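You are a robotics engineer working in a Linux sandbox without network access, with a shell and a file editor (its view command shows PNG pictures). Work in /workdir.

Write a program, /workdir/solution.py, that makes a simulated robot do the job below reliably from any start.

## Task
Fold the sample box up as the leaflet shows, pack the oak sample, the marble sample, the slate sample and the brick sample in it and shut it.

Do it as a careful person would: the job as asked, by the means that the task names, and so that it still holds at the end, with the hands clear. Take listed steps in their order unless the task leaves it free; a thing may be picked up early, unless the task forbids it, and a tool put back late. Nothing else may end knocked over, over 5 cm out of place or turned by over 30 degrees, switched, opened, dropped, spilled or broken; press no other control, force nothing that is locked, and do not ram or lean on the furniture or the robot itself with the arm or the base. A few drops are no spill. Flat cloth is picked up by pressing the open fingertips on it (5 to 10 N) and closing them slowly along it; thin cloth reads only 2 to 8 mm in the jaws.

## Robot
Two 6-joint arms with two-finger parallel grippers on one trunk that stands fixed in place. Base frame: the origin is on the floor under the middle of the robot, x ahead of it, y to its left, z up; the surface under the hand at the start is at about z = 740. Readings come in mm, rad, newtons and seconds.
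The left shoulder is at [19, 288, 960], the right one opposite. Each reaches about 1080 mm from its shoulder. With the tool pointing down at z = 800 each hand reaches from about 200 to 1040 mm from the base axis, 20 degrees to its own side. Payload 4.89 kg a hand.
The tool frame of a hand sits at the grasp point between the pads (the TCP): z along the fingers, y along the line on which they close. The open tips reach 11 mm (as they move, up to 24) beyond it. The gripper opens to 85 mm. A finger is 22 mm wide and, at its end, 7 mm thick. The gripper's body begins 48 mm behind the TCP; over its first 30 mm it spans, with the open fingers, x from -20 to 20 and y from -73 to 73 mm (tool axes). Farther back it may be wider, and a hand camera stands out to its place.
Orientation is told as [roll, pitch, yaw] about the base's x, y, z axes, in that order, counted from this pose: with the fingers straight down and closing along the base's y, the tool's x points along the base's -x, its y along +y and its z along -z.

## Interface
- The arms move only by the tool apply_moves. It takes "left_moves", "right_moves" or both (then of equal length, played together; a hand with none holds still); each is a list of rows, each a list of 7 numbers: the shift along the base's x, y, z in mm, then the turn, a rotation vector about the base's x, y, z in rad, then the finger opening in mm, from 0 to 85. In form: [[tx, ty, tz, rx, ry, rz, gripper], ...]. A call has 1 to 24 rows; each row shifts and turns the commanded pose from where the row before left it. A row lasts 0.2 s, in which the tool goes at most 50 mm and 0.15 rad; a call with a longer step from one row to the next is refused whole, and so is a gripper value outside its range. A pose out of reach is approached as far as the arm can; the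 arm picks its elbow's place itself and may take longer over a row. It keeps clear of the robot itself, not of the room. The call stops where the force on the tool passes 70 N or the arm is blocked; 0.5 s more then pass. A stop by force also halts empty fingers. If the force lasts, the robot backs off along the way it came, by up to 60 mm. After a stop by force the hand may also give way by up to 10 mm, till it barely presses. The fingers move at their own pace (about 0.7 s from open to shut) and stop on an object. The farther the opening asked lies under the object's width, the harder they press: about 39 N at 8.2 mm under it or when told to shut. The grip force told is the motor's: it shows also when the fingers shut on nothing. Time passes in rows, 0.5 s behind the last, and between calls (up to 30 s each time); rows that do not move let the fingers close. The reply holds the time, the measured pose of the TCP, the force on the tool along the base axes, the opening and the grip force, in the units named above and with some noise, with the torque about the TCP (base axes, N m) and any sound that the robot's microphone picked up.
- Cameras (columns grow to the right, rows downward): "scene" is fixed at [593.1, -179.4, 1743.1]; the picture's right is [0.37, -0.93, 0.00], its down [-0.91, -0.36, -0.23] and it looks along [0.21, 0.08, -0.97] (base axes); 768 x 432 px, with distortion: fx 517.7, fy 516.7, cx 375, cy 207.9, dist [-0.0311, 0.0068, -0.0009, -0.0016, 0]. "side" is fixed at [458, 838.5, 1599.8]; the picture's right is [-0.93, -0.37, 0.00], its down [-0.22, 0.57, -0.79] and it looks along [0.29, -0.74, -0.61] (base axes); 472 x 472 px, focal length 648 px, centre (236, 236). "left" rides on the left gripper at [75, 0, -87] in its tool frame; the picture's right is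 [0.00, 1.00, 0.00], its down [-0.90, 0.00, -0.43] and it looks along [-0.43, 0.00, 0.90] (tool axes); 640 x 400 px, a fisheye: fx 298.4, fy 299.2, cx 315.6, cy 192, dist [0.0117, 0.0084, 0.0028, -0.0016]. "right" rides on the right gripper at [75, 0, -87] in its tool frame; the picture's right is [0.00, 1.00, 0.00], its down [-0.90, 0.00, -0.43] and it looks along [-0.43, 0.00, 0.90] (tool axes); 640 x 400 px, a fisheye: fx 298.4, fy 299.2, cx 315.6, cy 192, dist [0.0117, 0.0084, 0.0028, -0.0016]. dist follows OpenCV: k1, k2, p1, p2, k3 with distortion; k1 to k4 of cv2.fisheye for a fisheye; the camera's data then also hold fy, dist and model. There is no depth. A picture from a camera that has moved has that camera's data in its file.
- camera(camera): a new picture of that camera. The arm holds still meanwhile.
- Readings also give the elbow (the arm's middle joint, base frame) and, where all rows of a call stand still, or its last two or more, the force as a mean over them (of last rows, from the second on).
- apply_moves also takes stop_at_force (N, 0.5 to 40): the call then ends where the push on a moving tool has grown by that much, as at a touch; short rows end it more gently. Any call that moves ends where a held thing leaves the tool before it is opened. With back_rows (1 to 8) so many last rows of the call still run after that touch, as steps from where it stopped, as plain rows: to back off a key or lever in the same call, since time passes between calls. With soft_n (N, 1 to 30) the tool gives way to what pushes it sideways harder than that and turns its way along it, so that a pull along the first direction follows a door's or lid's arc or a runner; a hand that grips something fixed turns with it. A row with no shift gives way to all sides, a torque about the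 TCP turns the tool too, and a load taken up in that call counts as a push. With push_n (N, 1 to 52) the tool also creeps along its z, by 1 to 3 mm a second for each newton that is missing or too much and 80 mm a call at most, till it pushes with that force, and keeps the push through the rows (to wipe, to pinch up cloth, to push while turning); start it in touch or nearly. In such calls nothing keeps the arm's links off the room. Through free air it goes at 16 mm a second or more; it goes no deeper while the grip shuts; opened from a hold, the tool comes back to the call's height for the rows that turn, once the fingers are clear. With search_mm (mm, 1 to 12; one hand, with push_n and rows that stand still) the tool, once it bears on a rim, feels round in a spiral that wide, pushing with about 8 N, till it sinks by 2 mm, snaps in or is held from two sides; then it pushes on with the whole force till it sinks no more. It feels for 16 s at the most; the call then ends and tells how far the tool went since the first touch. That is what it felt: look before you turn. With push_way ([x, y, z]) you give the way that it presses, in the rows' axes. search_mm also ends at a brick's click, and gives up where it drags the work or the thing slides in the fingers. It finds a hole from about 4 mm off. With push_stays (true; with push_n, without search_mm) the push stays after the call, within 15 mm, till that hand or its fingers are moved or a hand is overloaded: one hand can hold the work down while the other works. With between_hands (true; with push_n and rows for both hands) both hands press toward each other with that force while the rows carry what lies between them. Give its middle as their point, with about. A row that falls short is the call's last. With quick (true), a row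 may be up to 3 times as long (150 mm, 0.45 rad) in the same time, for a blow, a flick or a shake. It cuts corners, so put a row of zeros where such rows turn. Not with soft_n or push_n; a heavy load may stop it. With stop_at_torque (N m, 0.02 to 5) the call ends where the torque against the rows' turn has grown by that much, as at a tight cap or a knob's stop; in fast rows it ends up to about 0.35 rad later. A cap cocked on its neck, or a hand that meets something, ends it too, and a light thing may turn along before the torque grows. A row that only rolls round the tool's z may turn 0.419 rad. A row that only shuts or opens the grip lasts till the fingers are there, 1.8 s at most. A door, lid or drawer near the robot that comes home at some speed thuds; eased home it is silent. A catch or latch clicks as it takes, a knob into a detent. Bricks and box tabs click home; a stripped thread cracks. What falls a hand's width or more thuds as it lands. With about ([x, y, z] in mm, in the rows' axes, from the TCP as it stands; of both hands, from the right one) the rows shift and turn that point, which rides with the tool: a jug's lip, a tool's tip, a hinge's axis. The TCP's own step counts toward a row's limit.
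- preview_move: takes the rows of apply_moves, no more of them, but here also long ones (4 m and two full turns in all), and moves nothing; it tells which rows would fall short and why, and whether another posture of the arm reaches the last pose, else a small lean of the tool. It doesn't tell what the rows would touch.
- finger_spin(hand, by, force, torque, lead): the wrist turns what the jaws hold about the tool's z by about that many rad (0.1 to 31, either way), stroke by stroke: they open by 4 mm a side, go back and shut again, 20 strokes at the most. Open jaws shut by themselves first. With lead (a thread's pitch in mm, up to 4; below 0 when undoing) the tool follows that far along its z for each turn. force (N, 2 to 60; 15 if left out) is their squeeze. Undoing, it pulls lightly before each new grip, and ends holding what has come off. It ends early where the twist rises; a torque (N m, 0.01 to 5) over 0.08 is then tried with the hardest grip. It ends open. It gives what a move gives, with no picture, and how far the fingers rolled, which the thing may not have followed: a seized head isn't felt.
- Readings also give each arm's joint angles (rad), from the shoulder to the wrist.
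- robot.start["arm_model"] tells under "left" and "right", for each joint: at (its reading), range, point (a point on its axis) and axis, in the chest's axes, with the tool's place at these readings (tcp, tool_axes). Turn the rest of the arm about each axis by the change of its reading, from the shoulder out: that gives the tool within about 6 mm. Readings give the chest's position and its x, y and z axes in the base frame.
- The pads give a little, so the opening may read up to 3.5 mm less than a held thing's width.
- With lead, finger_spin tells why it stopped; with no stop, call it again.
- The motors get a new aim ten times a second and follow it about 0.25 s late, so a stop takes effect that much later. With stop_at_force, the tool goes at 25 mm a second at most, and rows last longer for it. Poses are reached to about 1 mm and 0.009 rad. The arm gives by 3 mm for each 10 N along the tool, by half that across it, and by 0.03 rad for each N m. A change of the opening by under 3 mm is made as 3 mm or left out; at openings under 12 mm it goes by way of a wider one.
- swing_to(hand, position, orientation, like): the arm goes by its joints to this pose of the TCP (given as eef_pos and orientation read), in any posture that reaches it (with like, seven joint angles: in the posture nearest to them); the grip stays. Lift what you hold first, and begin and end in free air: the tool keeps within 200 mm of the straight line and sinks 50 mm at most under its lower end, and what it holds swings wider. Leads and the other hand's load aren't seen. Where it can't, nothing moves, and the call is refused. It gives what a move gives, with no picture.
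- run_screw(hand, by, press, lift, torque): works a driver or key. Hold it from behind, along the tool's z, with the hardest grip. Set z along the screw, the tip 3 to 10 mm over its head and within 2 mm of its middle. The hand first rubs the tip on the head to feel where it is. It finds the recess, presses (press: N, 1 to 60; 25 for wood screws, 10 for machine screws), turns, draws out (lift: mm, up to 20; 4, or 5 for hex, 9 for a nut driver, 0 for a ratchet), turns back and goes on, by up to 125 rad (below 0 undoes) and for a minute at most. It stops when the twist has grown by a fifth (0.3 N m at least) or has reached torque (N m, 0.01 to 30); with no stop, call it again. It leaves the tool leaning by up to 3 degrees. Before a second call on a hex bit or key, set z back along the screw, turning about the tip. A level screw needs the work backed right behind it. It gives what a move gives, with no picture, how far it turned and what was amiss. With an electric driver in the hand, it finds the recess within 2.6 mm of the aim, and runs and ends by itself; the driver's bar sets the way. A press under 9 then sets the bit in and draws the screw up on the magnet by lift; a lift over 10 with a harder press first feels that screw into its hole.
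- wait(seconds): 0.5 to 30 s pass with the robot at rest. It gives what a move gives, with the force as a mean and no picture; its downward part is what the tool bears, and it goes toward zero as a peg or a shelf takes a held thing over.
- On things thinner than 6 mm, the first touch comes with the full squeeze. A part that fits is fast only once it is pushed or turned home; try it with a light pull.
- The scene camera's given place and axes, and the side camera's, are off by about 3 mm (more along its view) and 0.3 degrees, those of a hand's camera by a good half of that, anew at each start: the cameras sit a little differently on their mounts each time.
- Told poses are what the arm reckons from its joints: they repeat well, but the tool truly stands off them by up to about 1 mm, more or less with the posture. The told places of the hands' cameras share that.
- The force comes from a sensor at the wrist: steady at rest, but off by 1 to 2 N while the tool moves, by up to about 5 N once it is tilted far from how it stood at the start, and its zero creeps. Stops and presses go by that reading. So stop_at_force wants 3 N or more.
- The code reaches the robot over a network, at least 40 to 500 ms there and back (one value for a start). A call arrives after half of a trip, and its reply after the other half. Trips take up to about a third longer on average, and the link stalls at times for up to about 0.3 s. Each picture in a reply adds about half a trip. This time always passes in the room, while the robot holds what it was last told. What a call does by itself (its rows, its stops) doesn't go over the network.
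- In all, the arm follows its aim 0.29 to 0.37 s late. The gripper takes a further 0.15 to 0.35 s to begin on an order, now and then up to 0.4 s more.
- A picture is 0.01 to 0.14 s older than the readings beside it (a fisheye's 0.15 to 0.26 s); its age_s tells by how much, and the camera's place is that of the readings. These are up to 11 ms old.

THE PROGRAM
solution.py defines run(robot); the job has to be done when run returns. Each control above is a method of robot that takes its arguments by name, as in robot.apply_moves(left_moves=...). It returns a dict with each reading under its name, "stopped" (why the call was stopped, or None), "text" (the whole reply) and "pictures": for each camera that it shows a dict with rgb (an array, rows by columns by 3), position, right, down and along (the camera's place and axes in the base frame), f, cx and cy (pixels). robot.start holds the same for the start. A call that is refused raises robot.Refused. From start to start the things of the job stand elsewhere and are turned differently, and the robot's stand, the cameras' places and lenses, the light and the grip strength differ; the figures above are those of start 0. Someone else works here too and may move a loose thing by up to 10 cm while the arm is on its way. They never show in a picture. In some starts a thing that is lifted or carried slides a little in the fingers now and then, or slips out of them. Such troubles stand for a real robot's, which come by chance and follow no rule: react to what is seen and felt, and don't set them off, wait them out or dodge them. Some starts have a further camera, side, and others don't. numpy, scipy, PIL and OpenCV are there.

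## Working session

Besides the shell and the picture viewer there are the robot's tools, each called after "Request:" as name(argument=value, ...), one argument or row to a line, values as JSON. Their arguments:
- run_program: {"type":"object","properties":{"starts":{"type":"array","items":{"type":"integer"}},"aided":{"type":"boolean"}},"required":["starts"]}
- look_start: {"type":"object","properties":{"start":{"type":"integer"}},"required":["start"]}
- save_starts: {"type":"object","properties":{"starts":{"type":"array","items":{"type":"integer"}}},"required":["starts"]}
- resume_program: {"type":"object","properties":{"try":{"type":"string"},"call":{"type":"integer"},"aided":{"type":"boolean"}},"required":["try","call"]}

Start 0 reads:
clock: 0.0
left_eef_pos: [585.0, 114.5, 1012.0]
left_orientation: [0.0, 0.0, 0.0]
left_ft_force: [0.0, 0.0, 0.0]
left_torque: [0.0, 0.0, 0.0]
left_opening: 85.2
left_finger_force: 0.0
left_joint angles: [0.304, 0.279, 0.0, 1.587, 1.868, 1.571, 0.304]
left_elbow: [170.0, 377.9, 1368.0]
right_eef_pos: [638.6, -417.7, 1074.2]
right_orientation: [0.0, 0.0, 0.0]
right_ft_force: [0.0, 0.0, 0.0]
right_torque: [0.0, 0.0, 0.0]
right_opening: 85.2
right_finger_force: 0.0
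right_joint angles: [-0.23, 0.18, 0.0, 1.55, 1.73, 1.571, -0.23]
right_elbow: [136.0, -430.0, 1378.0]
chest position: [-0.1, -0.2, 960.1]
chest axes: [[1.0, 0.0, 0.0], [0.0, 1.0, 0.0], [0.0, 0.0, 1.0]]
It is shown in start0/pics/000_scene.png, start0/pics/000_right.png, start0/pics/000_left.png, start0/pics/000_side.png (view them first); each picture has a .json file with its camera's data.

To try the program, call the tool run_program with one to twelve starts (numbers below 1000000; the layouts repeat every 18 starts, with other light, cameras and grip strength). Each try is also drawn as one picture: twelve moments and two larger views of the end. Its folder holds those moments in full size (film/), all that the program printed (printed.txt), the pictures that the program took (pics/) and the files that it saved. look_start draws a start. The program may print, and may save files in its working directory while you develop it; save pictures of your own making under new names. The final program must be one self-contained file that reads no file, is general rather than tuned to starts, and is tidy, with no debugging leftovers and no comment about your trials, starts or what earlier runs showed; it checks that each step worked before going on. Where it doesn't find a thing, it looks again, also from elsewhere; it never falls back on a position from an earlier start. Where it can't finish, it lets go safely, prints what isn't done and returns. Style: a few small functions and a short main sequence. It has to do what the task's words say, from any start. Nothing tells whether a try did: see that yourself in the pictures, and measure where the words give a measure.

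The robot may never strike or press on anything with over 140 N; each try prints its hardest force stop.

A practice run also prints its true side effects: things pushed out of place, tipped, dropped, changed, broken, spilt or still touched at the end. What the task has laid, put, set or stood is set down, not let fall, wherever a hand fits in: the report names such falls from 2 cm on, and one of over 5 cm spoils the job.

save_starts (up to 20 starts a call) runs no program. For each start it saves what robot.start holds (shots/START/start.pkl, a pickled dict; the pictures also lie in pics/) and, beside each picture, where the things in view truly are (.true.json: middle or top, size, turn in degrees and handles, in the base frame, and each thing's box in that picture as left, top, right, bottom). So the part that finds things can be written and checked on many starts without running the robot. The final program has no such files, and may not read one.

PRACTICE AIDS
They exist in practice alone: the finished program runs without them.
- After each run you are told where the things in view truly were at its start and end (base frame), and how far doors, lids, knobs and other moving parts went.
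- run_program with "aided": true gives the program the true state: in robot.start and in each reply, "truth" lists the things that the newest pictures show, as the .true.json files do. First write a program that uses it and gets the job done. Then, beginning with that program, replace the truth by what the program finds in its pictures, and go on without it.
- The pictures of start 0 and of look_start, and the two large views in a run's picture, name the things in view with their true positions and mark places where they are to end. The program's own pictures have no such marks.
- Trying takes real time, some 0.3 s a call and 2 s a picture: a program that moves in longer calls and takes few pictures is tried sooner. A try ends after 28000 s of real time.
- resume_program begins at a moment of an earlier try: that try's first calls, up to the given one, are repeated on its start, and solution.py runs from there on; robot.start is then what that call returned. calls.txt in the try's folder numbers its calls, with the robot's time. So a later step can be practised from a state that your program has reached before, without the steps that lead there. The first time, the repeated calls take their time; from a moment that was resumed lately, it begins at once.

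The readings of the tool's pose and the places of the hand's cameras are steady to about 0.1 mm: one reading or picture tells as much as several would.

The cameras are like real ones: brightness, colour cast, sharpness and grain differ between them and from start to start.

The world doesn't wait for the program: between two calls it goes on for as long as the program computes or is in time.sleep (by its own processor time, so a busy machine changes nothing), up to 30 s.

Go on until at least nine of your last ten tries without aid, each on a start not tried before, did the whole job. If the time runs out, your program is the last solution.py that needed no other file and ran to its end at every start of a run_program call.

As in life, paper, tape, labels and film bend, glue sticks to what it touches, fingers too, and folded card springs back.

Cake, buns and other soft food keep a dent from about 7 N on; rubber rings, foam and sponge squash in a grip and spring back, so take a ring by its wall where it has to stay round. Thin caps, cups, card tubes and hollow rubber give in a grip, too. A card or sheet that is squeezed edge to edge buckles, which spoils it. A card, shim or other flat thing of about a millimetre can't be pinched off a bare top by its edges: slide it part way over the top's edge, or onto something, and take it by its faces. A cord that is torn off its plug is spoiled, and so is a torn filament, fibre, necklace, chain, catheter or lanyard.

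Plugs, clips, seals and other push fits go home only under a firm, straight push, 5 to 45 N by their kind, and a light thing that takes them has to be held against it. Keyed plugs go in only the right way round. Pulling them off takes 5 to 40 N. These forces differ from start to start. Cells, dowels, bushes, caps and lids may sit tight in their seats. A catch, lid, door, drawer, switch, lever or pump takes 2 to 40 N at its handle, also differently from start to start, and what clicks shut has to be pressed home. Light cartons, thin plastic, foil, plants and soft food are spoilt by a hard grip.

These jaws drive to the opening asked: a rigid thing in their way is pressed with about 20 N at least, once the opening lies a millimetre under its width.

```bash
cd /workdir; ls -laR . | head -50; cat start0/pics/*.json
```

```text
.:
total 16
drwxr-xr-x  4 agent agent 4096 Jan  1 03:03 .
drwxr-xr-x 22 root  root  4096 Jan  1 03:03 ..
drwxr-xr-x  2 agent agent 4096 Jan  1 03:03 pics
drwxr-xr-x  3 agent agent 4096 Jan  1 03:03 start0

./pics:
total 8
drwxr-xr-x 2 agent agent 4096 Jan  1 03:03 .
drwxr-xr-x 4 agent agent 4096 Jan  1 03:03 ..

./start0:
total 12
drwxr-xr-x 3 agent agent 4096 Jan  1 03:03 .
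drwxr-xr-x 4 agent agent 4096 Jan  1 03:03 ..
drwxr-xr-x 2 agent agent 4096 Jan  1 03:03 pics

./start0/pics:
total 1500
drwxr-xr-x 2 agent agent   4096 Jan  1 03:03 .
drwxr-xr-x 3 agent agent   4096 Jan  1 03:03 ..
-rw-r--r-- 1 agent agent    271 Jan  1  1970 000_left.json
-rw-r--r-- 1 agent agent 335218 Jan  1  1970 000_left.png
-rw-r--r-- 1 agent agent    269 Jan  1  1970 000_right.json
-rw-r--r-- 1 agent agent 377273 Jan  1  1970 000_right.png
-rw-r--r-- 1 agent agent    277 Jan  1  1970 000_scene.json
-rw-r--r-- 1 agent agent 463313 Jan  1  1970 000_scene.png
-rw-r--r-- 1 agent agent    197 Jan  1  1970 000_side.json
-rw-r--r-- 1 agent agent 325997 Jan  1  1970 000_side.png
{"position": [509.9, 114.3, 1098.8], "right": [0.0007, 1.0, -0.0011], "down": [0.9034, -0.0002, 0.4286], "along": [0.4286, -0.0012, -0.9034], "f": 298.4, "cx": 315.6, "cy": 192.0, "fy": 299.2, "dist": [0.0117, 0.0084, 0.0028, -0.0016], "model": "fisheye", "age_s": 0.183}{"position": [564.4, -418.1, 1161.0], "right": [0.0004, 1.0, -0.0011], "down": [0.9037, 0.0001, 0.428], "along": [0.428, -0.0011, -0.9037], "f": 298.4, "cx": 315.6, "cy": 192.0, "fy": 299.2, "dist": [0.0117, 0.0084, 0.0028, -0.0016], "model": "fisheye", "age_s": 0.202}{"position": [593.1, -179.4, 1743.1], "right": [0.3674, -0.9301, 0.0], "down": [-0.9058, -0.3578, -0.2271], "along": [0.2112, 0.0834, -0.9739], "f": 517.7, "cx": 375.0, "cy": 207.9, "fy": 516.7, "dist": [-0.0311, 0.0068, -0.0009, -0.0016, 0], "model": "radial", "age_s": 0.091}{"position": [458.0, 838.5, 1599.8], "right": [-0.9304, -0.3665, 0.0], "down": [-0.2233, 0.5669, -0.7929], "along": [0.2906, -0.7378, -0.6093], "f": 648.4, "cx": 236.0, "cy": 236.0, "age_s": 0.093}
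```

View /workdir/start0/pics/000_scene.png

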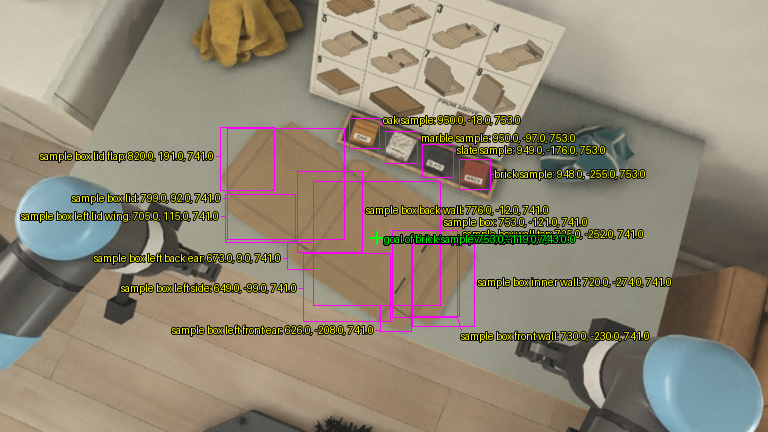

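View /workdir/start0/pics/000_right.png

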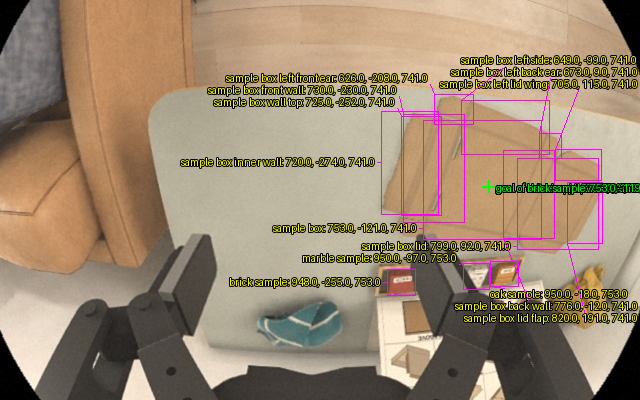

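View /workdir/start0/pics/000_left.png

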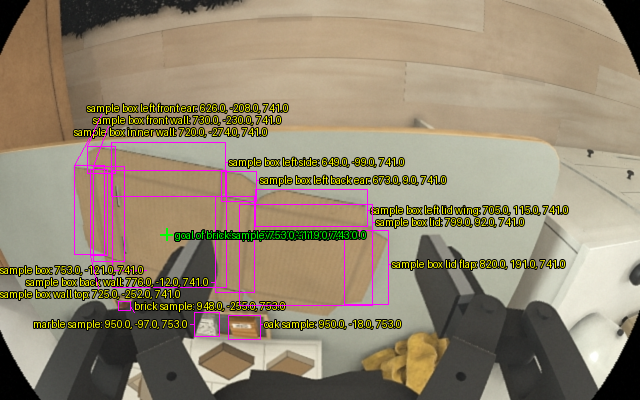

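View /workdir/start0/pics/000_side.png

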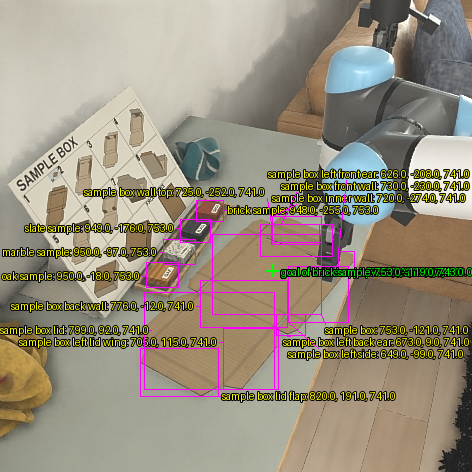

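Request:
save_starts(
  starts=[0,1,2,3,4,5,6,7,8,9,10,11,12,13,14,15,16,17],
)

```text
shots/0: start.pkl, pics/000_scene.true.json, pics/000_right.true.json, pics/000_left.true.json, pics/000_side.true.json
shots/1: start.pkl, pics/000_scene.true.json, pics/000_right.true.json, pics/000_left.true.json, pics/000_side.true.json
shots/2: start.pkl, pics/000_scene.true.json, pics/000_right.true.json, pics/000_left.true.json, pics/000_side.true.json
shots/3: start.pkl, pics/000_scene.true.json, pics/000_right.true.json, pics/000_left.true.json, pics/000_side.true.json
shots/4: start.pkl, pics/000_scene.true.json, pics/000_right.true.json, pics/000_left.true.json, pics/000_side.true.json
shots/5: start.pkl, pics/000_scene.true.json, pics/000_right.true.json, pics/000_left.true.json, pics/000_side.true.json
shots/6: start.pkl, pics/000_scene.true.json, pics/000_right.true.json, pics/000_left.true.json, pics/000_side.true.json
shots/7: start.pkl, pics/000_scene.true.json, pics/000_right.true.json, pics/000_left.true.json, pics/000_side.true.json
shots/8: start.pkl, pics/000_scene.true.json, pics/000_right.true.json, pics/000_left.true.json, pics/000_side.true.json
shots/9: start.pkl, pics/000_scene.true.json, pics/000_right.true.json, pics/000_left.true.json, pics/000_side.true.json
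shots/10: start.pkl, pics/000_scene.true.json, pics/000_right.true.json, pics/000_left.true.json, pics/000_side.true.json
shots/11: start.pkl, pics/000_scene.true.json, pics/000_right.true.json, pics/000_left.true.json, pics/000_side.true.json
shots/12: start.pkl, pics/000_scene.true.json, pics/000_right.true.json, pics/000_left.true.json, pics/000_side.true.json
shots/13: start.pkl, pics/000_scene.true.json, pics/000_right.true.json, pics/000_left.true.json, pics/000_side.true.json
shots/14: start.pkl, pics/000_scene.true.json, pics/000_right.true.json, pics/000_left.true.json, pics/000_side.true.json
shots/15: start.pkl, pics/000_scene.true.json, pics/000_right.true.json, pics/000_left.true.json, pics/000_side.true.json
shots/16: start.pkl, pics/000_scene.true.json, pics/000_right.true.json, pics/000_left.true.json, pics/000_side.true.json
shots/17: start.pkl, pics/000_scene.true.json, pics/000_right.true.json, pics/000_left.true.json, pics/000_side.true.json
```

```bash
cd /workdir; ls -R shots | head -40; cat shots/0/pics/*scene*.true.json; nproc; free -g; python3 -c "import cv2, scipy, numpy; print(cv2.__version__, scipy.__version__, numpy.__version__)"; pip list 2>/dev/null
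```

```text
shots:
0
1
10
11
12
13
14
15
16
17
2
3
4
5
6
7
8
9

shots/0:
pics
start.pkl

shots/0/pics:
000_left.json
000_left.png
000_left.true.json
000_right.json
000_right.png
000_right.true.json
000_scene.json
000_scene.png
000_scene.true.json
000_side.json
000_side.png
000_side.true.json

shots/1:
pics
{"time_s": 0.0, "things": [{"name": "sample box", "centre": [753.0, -121.0, 741.0], "size": [173.0, 183.0, 3.0], "yaw": -12.0, "tilt": 0, "foot_top_z": [740.0, 743.0], "box": [313, 181, 440, 305]}, {"name": "oak sample", "centre": [950.0, -18.0, 753.0], "size": [48.0, 48.0, 16.0], "yaw": -87.0, "tilt": 0, "foot_top_z": [745.0, 761.0], "box": [349, 118, 379, 148]}, {"name": "sample box inside", "top": [753.0, -119.0, 743.0], "size": [146.0, 146.0], "yaw": -12.0}, {"name": "marble sample", "centre": [950.0, -97.0, 753.0], "size": [48.0, 48.0, 16.0], "yaw": -94.0, "tilt": 0, "foot_top_z": [745.0, 761.0], "box": [385, 131, 417, 163]}, {"name": "slate sample", "centre": [949.0, -176.0, 753.0], "size": [48.0, 48.0, 16.0], "yaw": -92.0, "tilt": 0, "foot_top_z": [745.0, 761.0], "box": [422, 144, 453, 177]}, {"name": "brick sample", "centre": [948.0, -255.0, 753.0], "size": [48.0, 48.0, 16.0], "yaw": -85.0, "tilt": 0, "foot_top_z": [745.0, 761.0], "box": [459, 159, 490, 189]}, {"name": "sample box left lid wing", "centre": [705.0, 115.0, 741.0], "handles": [[698.0, 124.0, 741.0]], "moves": "turns", "axis": [0.21, 0.98, 0.0], "pivot": [719.0, 109.0, 741.0], "now": 0.0, "shut_open": [90.0, 0.0], "box": [225, 194, 295, 242]}, {"name": "sample box left back ear", "centre": [673.0, 9.0, 741.0], "handles": [[684.0, 24.0, 741.0]], "moves": "turns", "axis": [0.98, -0.21, 0.0], "pivot": [667.0, -12.0, 741.0], "now": 0.0, "shut_open": [90.0, 0.0], "box": [287, 242, 313, 269]}, {"name":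 "sample box lid", "centre": [799.0, 92.0, 741.0], "moves": "turns", "axis": [0.98, -0.21, 0.0], "pivot": [780.0, 7.0, 741.0], "now": 0.0, "shut_open": [90.0, 0.0], "box": [227, 128, 344, 239]}, {"name": "sample box left side", "centre": [649.0, -99.0, 741.0], "moves": "turns", "axis": [0.21, 0.98, 0.0], "pivot": [668.0, -103.0, 741.0], "now": 0.0, "shut_open": [90.0, 0.0], "box": [303, 253, 390, 321]}, {"name": "sample box back wall", "centre": [776.0, -12.0, 741.0], "moves": "turns", "axis": [0.98, -0.21, 0.0], "pivot": [772.0, -31.0, 741.0], "now": -0.0, "shut_open": [90.0, 0.0], "box": [297, 171, 362, 252]}, {"name": "sample box lid flap", "centre": [820.0, 191.0, 741.0], "handles": [[822.0, 198.0, 741.0]], "moves": "turns", "axis": [0.98, -0.21, 0.0], "pivot": [817.0, 176.0, 741.0], "now": 0.0, "shut_open": [90.0, 0.0], "box": [220, 127, 274, 190]}, {"name": "sample box inner wall", "centre": [720.0, -274.0, 741.0], "handles": [[718.0, -285.0, 741.0]], "moves": "turns", "axis": [-0.98, 0.21, 0.0], "pivot": [724.0, -255.0, 741.0], "now": 0.0, "shut_open": [90.0, 0.0], "box": [412, 244, 474, 326]}, {"name": "sample box wall top", "centre": [725.0, -252.0, 741.0], "moves": "turns", "axis": [-0.98, 0.21, 0.0], "pivot": [726.0, -249.0, 741.0], "now": 0.0, "shut_open": [90.0, 0.0], "box": [411, 242, 459, 316]}, {"name": "sample box front wall", "centre": [730.0, -230.0, 741.0], "moves": "turns", "axis": [-0.98, 0.21, 0.0], "pivot": [734.0, -210.0, 741.0], "now": -0.0, "shut_open": [90.0, 0.0], "box": [392, 230, 457, 317]}, {"name": "sample box left front ear", "centre": [626.0, -208.0, 741.0], "handles": [[630.0, -228.0, 741.0]], "moves": "turns", "axis": [-0.98, 0.21, 0.0], "pivot": [630.0, -185.0, 741.0], "now": 0.0, "shut_open": [90.0, 0.0], "box": [380, 305, 411, 331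]}]}2
               total        used        free      shared  buff/cache   available
Mem:               3           0           3           0           0           3
Swap:              0           0           0
4.12.0 1.16.1 2.3.5
```

```bash
cd /workdir; mkdir -p v; python3 -c "
import cv2, numpy as np
for k in range(3):
    ims=[cv2.imread(f'shots/{i}/pics/000_scene.png') for i in range(6*k,6*k+6)]
    print([i.shape for i in ims])
    ims=[cv2.resize(i,(768,432)) for i in ims]
    cv2.imwrite(f'v/sc{k}.png',np.vstack([np.hstack(ims[j:j+2]) for j in (0,2,4)]))
im=cv2.imread('shots/0/pics/000_scene.png')
cv2.imwrite('v/a.png',cv2.resize(im[0:340,190:600],None,fx=3.5,fy=3.5,interpolation=cv2.INTER_CUBIC))
"
python3 - <<'E'
import json,glob
for s in range(18):
    seen={}
    for f in glob.glob(f'/workdir/shots/{s}/pics/*.true.json'):
        for t in json.load(open(f))['things']: seen[t['name']]=t
    print(s, [(n,t.get('centre',t.get('top')),t.get('size'),t.get('yaw')) for n,t in seen.items() if 'moves' not in t and 'inside' not in n])
    print('   ',[n[11:] for n,t in seen.items() if 'moves' in t])
E
```

```text
[(432, 768, 3), (432, 768, 3), (432, 768, 3), (432, 768, 3), (432, 768, 3), (432, 768, 3)]
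[(432, 768, 3), (432, 768, 3), (432, 768, 3), (432, 768, 3), (432, 768, 3), (432, 768, 3)]
[(432, 768, 3), (432, 768, 3), (432, 768, 3), (432, 768, 3), (432, 768, 3), (432, 768, 3)]
0 [('sample box', [753.0, -121.0, 741.0], [173.0, 183.0, 3.0], -12.0), ('oak sample', [950.0, -18.0, 753.0], [48.0, 48.0, 16.0], -87.0), ('marble sample', [950.0, -97.0, 753.0], [48.0, 48.0, 16.0], -94.0), ('slate sample', [949.0, -176.0, 753.0], [48.0, 48.0, 16.0], -92.0), ('brick sample', [948.0, -255.0, 753.0], [48.0, 48.0, 16.0], -85.0)]
    ['left lid wing', 'left back ear', 'lid', 'left side', 'back wall', 'lid flap', 'inner wall', 'wall top', 'front wall', 'left front ear']
1 [('sample box', [745.0, 73.0, 741.0], [173.0, 183.0, 3.0], 24.0), ('oak sample', [954.0, 191.0, 753.0], [48.0, 48.0, 16.0], -87.0), ('marble sample', [954.0, 112.0, 753.0], [48.0, 48.0, 16.0], -94.0), ('slate sample', [955.0, 33.0, 753.0], [48.0, 48.0, 16.0], -92.0), ('brick sample', [955.0, -46.0, 753.0], [48.0, 48.0, 16.0], -85.0)]
    ['lid flap', 'lid', 'right lid wing', 'left front ear', 'left lid wing', 'left side', 'back wall', 'right back ear', 'left back ear', 'inner wall']
2 [('sample box', [731.0, -86.0, 741.0], [173.0, 183.0, 3.0], 1.0), ('oak sample', [958.0, 83.0, 753.0], [48.0, 48.0, 16.0], -87.0), ('marble sample', [958.0, 4.0, 753.0], [48.0, 48.0, 16.0], -94.0), ('slate sample', [958.0, -75.0, 753.0], [48.0, 48.0, 16.0], -92.0), ('brick sample', [958.0, -154.0, 753.0], [48.0, 48.0, 16.0], -85.0)]
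    ['lid flap', 'left lid wing', 'lid', 'left front ear', 'inner wall', 'wall top', 'front wall', 'right lid wing', 'left side', 'left back ear']
3 [('sample box', [732.0, 85.0, 741.0], [173.0, 183.0, 3.0], 16.0), ('oak sample', [954.0, 172.0, 753.0], [48.0, 48.0, 16.0], -88.0), ('marble sample', [953.0, 93.0, 753.0], [48.0, 48.0, 16.0], -95.0), ('slate sample', [951.0, 14.0, 753.0], [48.0, 48.0, 16.0], -93.0), ('brick sample', [949.0, -65.0, 753.0], [48.0, 48.0, 16.0], -86.0)]
    ['left lid wing', 'left back ear', 'left front ear', 'lid', 'inner wall', 'wall top', 'back wall', 'front wall', 'lid flap', 'left side']
4 [('sample box', [767.0, -77.0, 741.0], [173.0, 183.0, 3.0], 6.0), ('oak sample', [958.0, 84.0, 753.0], [48.0, 48.0, 16.0], -87.0), ('marble sample', [958.0, 5.0, 753.0], [48.0, 48.0, 16.0], -94.0), ('slate sample', [958.0, -74.0, 753.0], [48.0, 48.0, 16.0], -92.0), ('brick sample', [958.0, -153.0, 753.0], [48.0, 48.0, 16.0], -85.0)]
    ['left lid wing', 'lid flap', 'left front ear', 'lid', 'left back ear', 'inner wall', 'wall top', 'left side', 'front wall', 'back wall']
5 [('sample box', [747.0, 24.0, 741.0], [173.0, 183.0, 3.0], 18.0), ('oak sample', [949.0, 164.0, 753.0], [48.0, 48.0, 16.0], -87.0), ('marble sample', [949.0, 85.0, 753.0], [48.0, 48.0, 16.0], -94.0), ('slate sample', [949.0, 6.0, 753.0], [48.0, 48.0, 16.0], -92.0), ('brick sample', [949.0, -73.0, 753.0], [48.0, 48.0, 16.0], -85.0)]
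    ['lid', 'left lid wing', 'lid flap', 'left front ear', 'right lid wing', 'back wall', 'left back ear', 'right back ear', 'left side', 'inner wall']
6 [('sample box', [766.0, -4.0, 741.0], [173.0, 183.0, 3.0], 6.0), ('oak sample', [1008.0, 133.0, 753.0], [48.0, 48.0, 16.0], -87.0), ('marble sample', [1008.0, 54.0, 753.0], [48.0, 48.0, 16.0], -94.0), ('slate sample', [1008.0, -25.0, 753.0], [48.0, 48.0, 16.0], -92.0), ('brick sample', [1008.0, -104.0, 753.0], [48.0, 48.0, 16.0], -85.0)]
    ['left lid wing', 'left back ear', 'left front ear', 'lid', 'lid flap', 'inner wall', 'wall top', 'back wall', 'front wall', 'left side']
7 [('sample box', [755.0, -22.0, 741.0], [173.0, 183.0, 3.0], 15.0), ('oak sample', [958.0, 83.0, 753.0], [48.0, 48.0, 16.0], -87.0), ('marble sample', [958.0, 4.0, 753.0], [48.0, 48.0, 16.0], -94.0), ('slate sample', [958.0, -75.0, 753.0], [48.0, 48.0, 16.0], -92.0), ('brick sample', [958.0, -154.0, 753.0], [48.0, 48.0, 16.0], -85.0)]
    ['left lid wing', 'left front ear', 'inner wall', 'wall top', 'lid flap', 'left back ear', 'lid', 'front wall', 'back wall', 'left side']
8 [('sample box', [757.0, -14.0, 741.0], [173.0, 183.0, 3.0], 20.0), ('oak sample', [948.0, 86.0, 753.0], [48.0, 48.0, 16.0], -85.0), ('marble sample', [950.0, 7.0, 753.0], [48.0, 48.0, 16.0], -92.0), ('slate sample', [953.0, -72.0, 753.0], [48.0, 48.0, 16.0], -90.0), ('brick sample', [955.0, -151.0, 753.0], [48.0, 48.0, 16.0], -83.0)]
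    ['left lid wing', 'left back ear', 'lid', 'lid flap', 'back wall', 'left front ear', 'left side', 'right lid wing', 'inner wall', 'wall top']
9 [('sample box', [784.0, -67.0, 741.0], [173.0, 183.0, 3.0], 24.0), ('oak sample', [1008.0, 133.0, 753.0], [48.0, 48.0, 16.0], -87.0), ('marble sample', [1008.0, 54.0, 753.0], [48.0, 48.0, 16.0], -94.0), ('slate sample', [1008.0, -25.0, 753.0], [48.0, 48.0, 16.0], -92.0), ('brick sample', [1008.0, -104.0, 753.0], [48.0, 48.0, 16.0], -85.0)]
    ['lid flap', 'left lid wing', 'left front ear', 'lid', 'left side', 'inner wall', 'wall top', 'left back ear', 'front wall', 'right lid wing']
10 [('sample box', [779.0, -64.0, 741.0], [173.0, 183.0, 3.0], -1.0), ('oak sample', [958.0, 133.0, 753.0], [48.0, 48.0, 16.0], -87.0), ('marble sample', [958.0, 54.0, 753.0], [48.0, 48.0, 16.0], -94.0), ('slate sample', [958.0, -25.0, 753.0], [48.0, 48.0, 16.0], -92.0), ('brick sample', [958.0, -104.0, 753.0], [48.0, 48.0, 16.0], -85.0)]
    ['left lid wing', 'left back ear', 'lid', 'lid flap', 'back wall', 'left front ear', 'inner wall', 'left side', 'wall top', 'front wall']
11 [('sample box', [795.0, -60.0, 741.0], [173.0, 183.0, 3.0], 19.0), ('oak sample', [989.0, -160.0, 753.0], [48.0, 48.0, 16.0], 92.0), ('marble sample', [990.0, -81.0, 753.0], [48.0, 48.0, 16.0], 85.0), ('slate sample', [990.0, -2.0, 753.0], [48.0, 48.0, 16.0], 87.0), ('brick sample', [991.0, 77.0, 753.0], [48.0, 48.0, 16.0], 94.0)]
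    ['lid flap', 'lid', 'right lid wing', 'left front ear', 'left lid wing', 'left side', 'inner wall', 'wall top', 'front wall', 'back wall']
12 [('sample box', [776.0, -39.0, 741.0], [173.0, 183.0, 3.0], 16.0), ('oak sample', [1008.0, 134.0, 753.0], [48.0, 48.0, 16.0], -87.0), ('marble sample', [1008.0, 55.0, 753.0], [48.0, 48.0, 16.0], -94.0), ('slate sample', [1008.0, -24.0, 753.0], [48.0, 48.0, 16.0], -92.0), ('brick sample', [1008.0, -103.0, 753.0], [48.0, 48.0, 16.0], -85.0)]
    ['lid flap', 'lid', 'right lid wing', 'left lid wing', 'back wall', 'right back ear', 'left back ear', 'left front ear', 'right side', 'left side']
13 [('sample box', [796.0, -89.0, 741.0], [173.0, 183.0, 3.0], 15.0), ('oak sample', [1008.0, 34.0, 753.0], [48.0, 48.0, 16.0], -87.0), ('marble sample', [1008.0, -45.0, 753.0], [48.0, 48.0, 16.0], -94.0), ('slate sample', [1008.0, -124.0, 753.0], [48.0, 48.0, 16.0], -92.0), ('brick sample', [1008.0, -203.0, 753.0], [48.0, 48.0, 16.0], -85.0)]
    ['lid flap', 'left lid wing', 'lid', 'right lid wing', 'left front ear', 'back wall', 'left back ear', 'left side', 'right back ear', 'inner wall']
14 [('sample box', [736.0, -139.0, 741.0], [173.0, 183.0, 3.0], -175.0), ('oak sample', [958.0, 83.0, 753.0], [48.0, 48.0, 16.0], -87.0), ('marble sample', [958.0, 4.0, 753.0], [48.0, 48.0, 16.0], -94.0), ('slate sample', [958.0, -75.0, 753.0], [48.0, 48.0, 16.0], -92.0), ('brick sample', [958.0, -154.0, 753.0], [48.0, 48.0, 16.0], -85.0)]
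    ['right back ear', 'right lid wing', 'right side', 'back wall', 'lid', 'right front ear', 'inner wall', 'wall top', 'front wall', 'lid flap']
15 [('sample box', [729.0, -145.0, 741.0], [173.0, 183.0, 3.0], -12.0), ('oak sample', [954.0, 41.0, 753.0], [48.0, 48.0, 16.0], -88.0), ('marble sample', [953.0, -38.0, 753.0], [48.0, 48.0, 16.0], -95.0), ('slate sample', [952.0, -117.0, 753.0], [48.0, 48.0, 16.0], -93.0), ('brick sample', [951.0, -196.0, 753.0], [48.0, 48.0, 16.0], -86.0)]
    ['inner wall', 'wall top', 'front wall', 'right front ear', 'left front ear', 'right side', 'left side', 'left lid wing', 'back wall', 'right back ear']
16 [('sample box', [764.0, -157.0, 741.0], [173.0, 183.0, 3.0], -5.0), ('oak sample', [958.0, -16.0, 753.0], [48.0, 48.0, 16.0], -87.0), ('marble sample', [958.0, -95.0, 753.0], [48.0, 48.0, 16.0], -94.0), ('slate sample', [958.0, -174.0, 753.0], [48.0, 48.0, 16.0], -92.0), ('brick sample', [958.0, -253.0, 753.0], [48.0, 48.0, 16.0], -85.0)]
    ['left lid wing', 'left back ear', 'lid', 'left front ear', 'lid flap', 'back wall', 'left side', 'inner wall', 'wall top', 'front wall']
17 [('sample box', [738.0, -109.0, 741.0], [173.0, 183.0, 3.0], 11.0), ('oak sample', [958.0, -16.0, 753.0], [48.0, 48.0, 16.0], -87.0), ('marble sample', [958.0, -95.0, 753.0], [48.0, 48.0, 16.0], -94.0), ('slate sample', [958.0, -174.0, 753.0], [48.0, 48.0, 16.0], -92.0), ('brick sample', [958.0, -253.0, 753.0], [48.0, 48.0, 16.0], -85.0)]
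    ['left front ear', 'left lid wing', 'left back ear', 'left side', 'lid', 'inner wall', 'wall top', 'front wall', 'lid flap', 'back wall']
```

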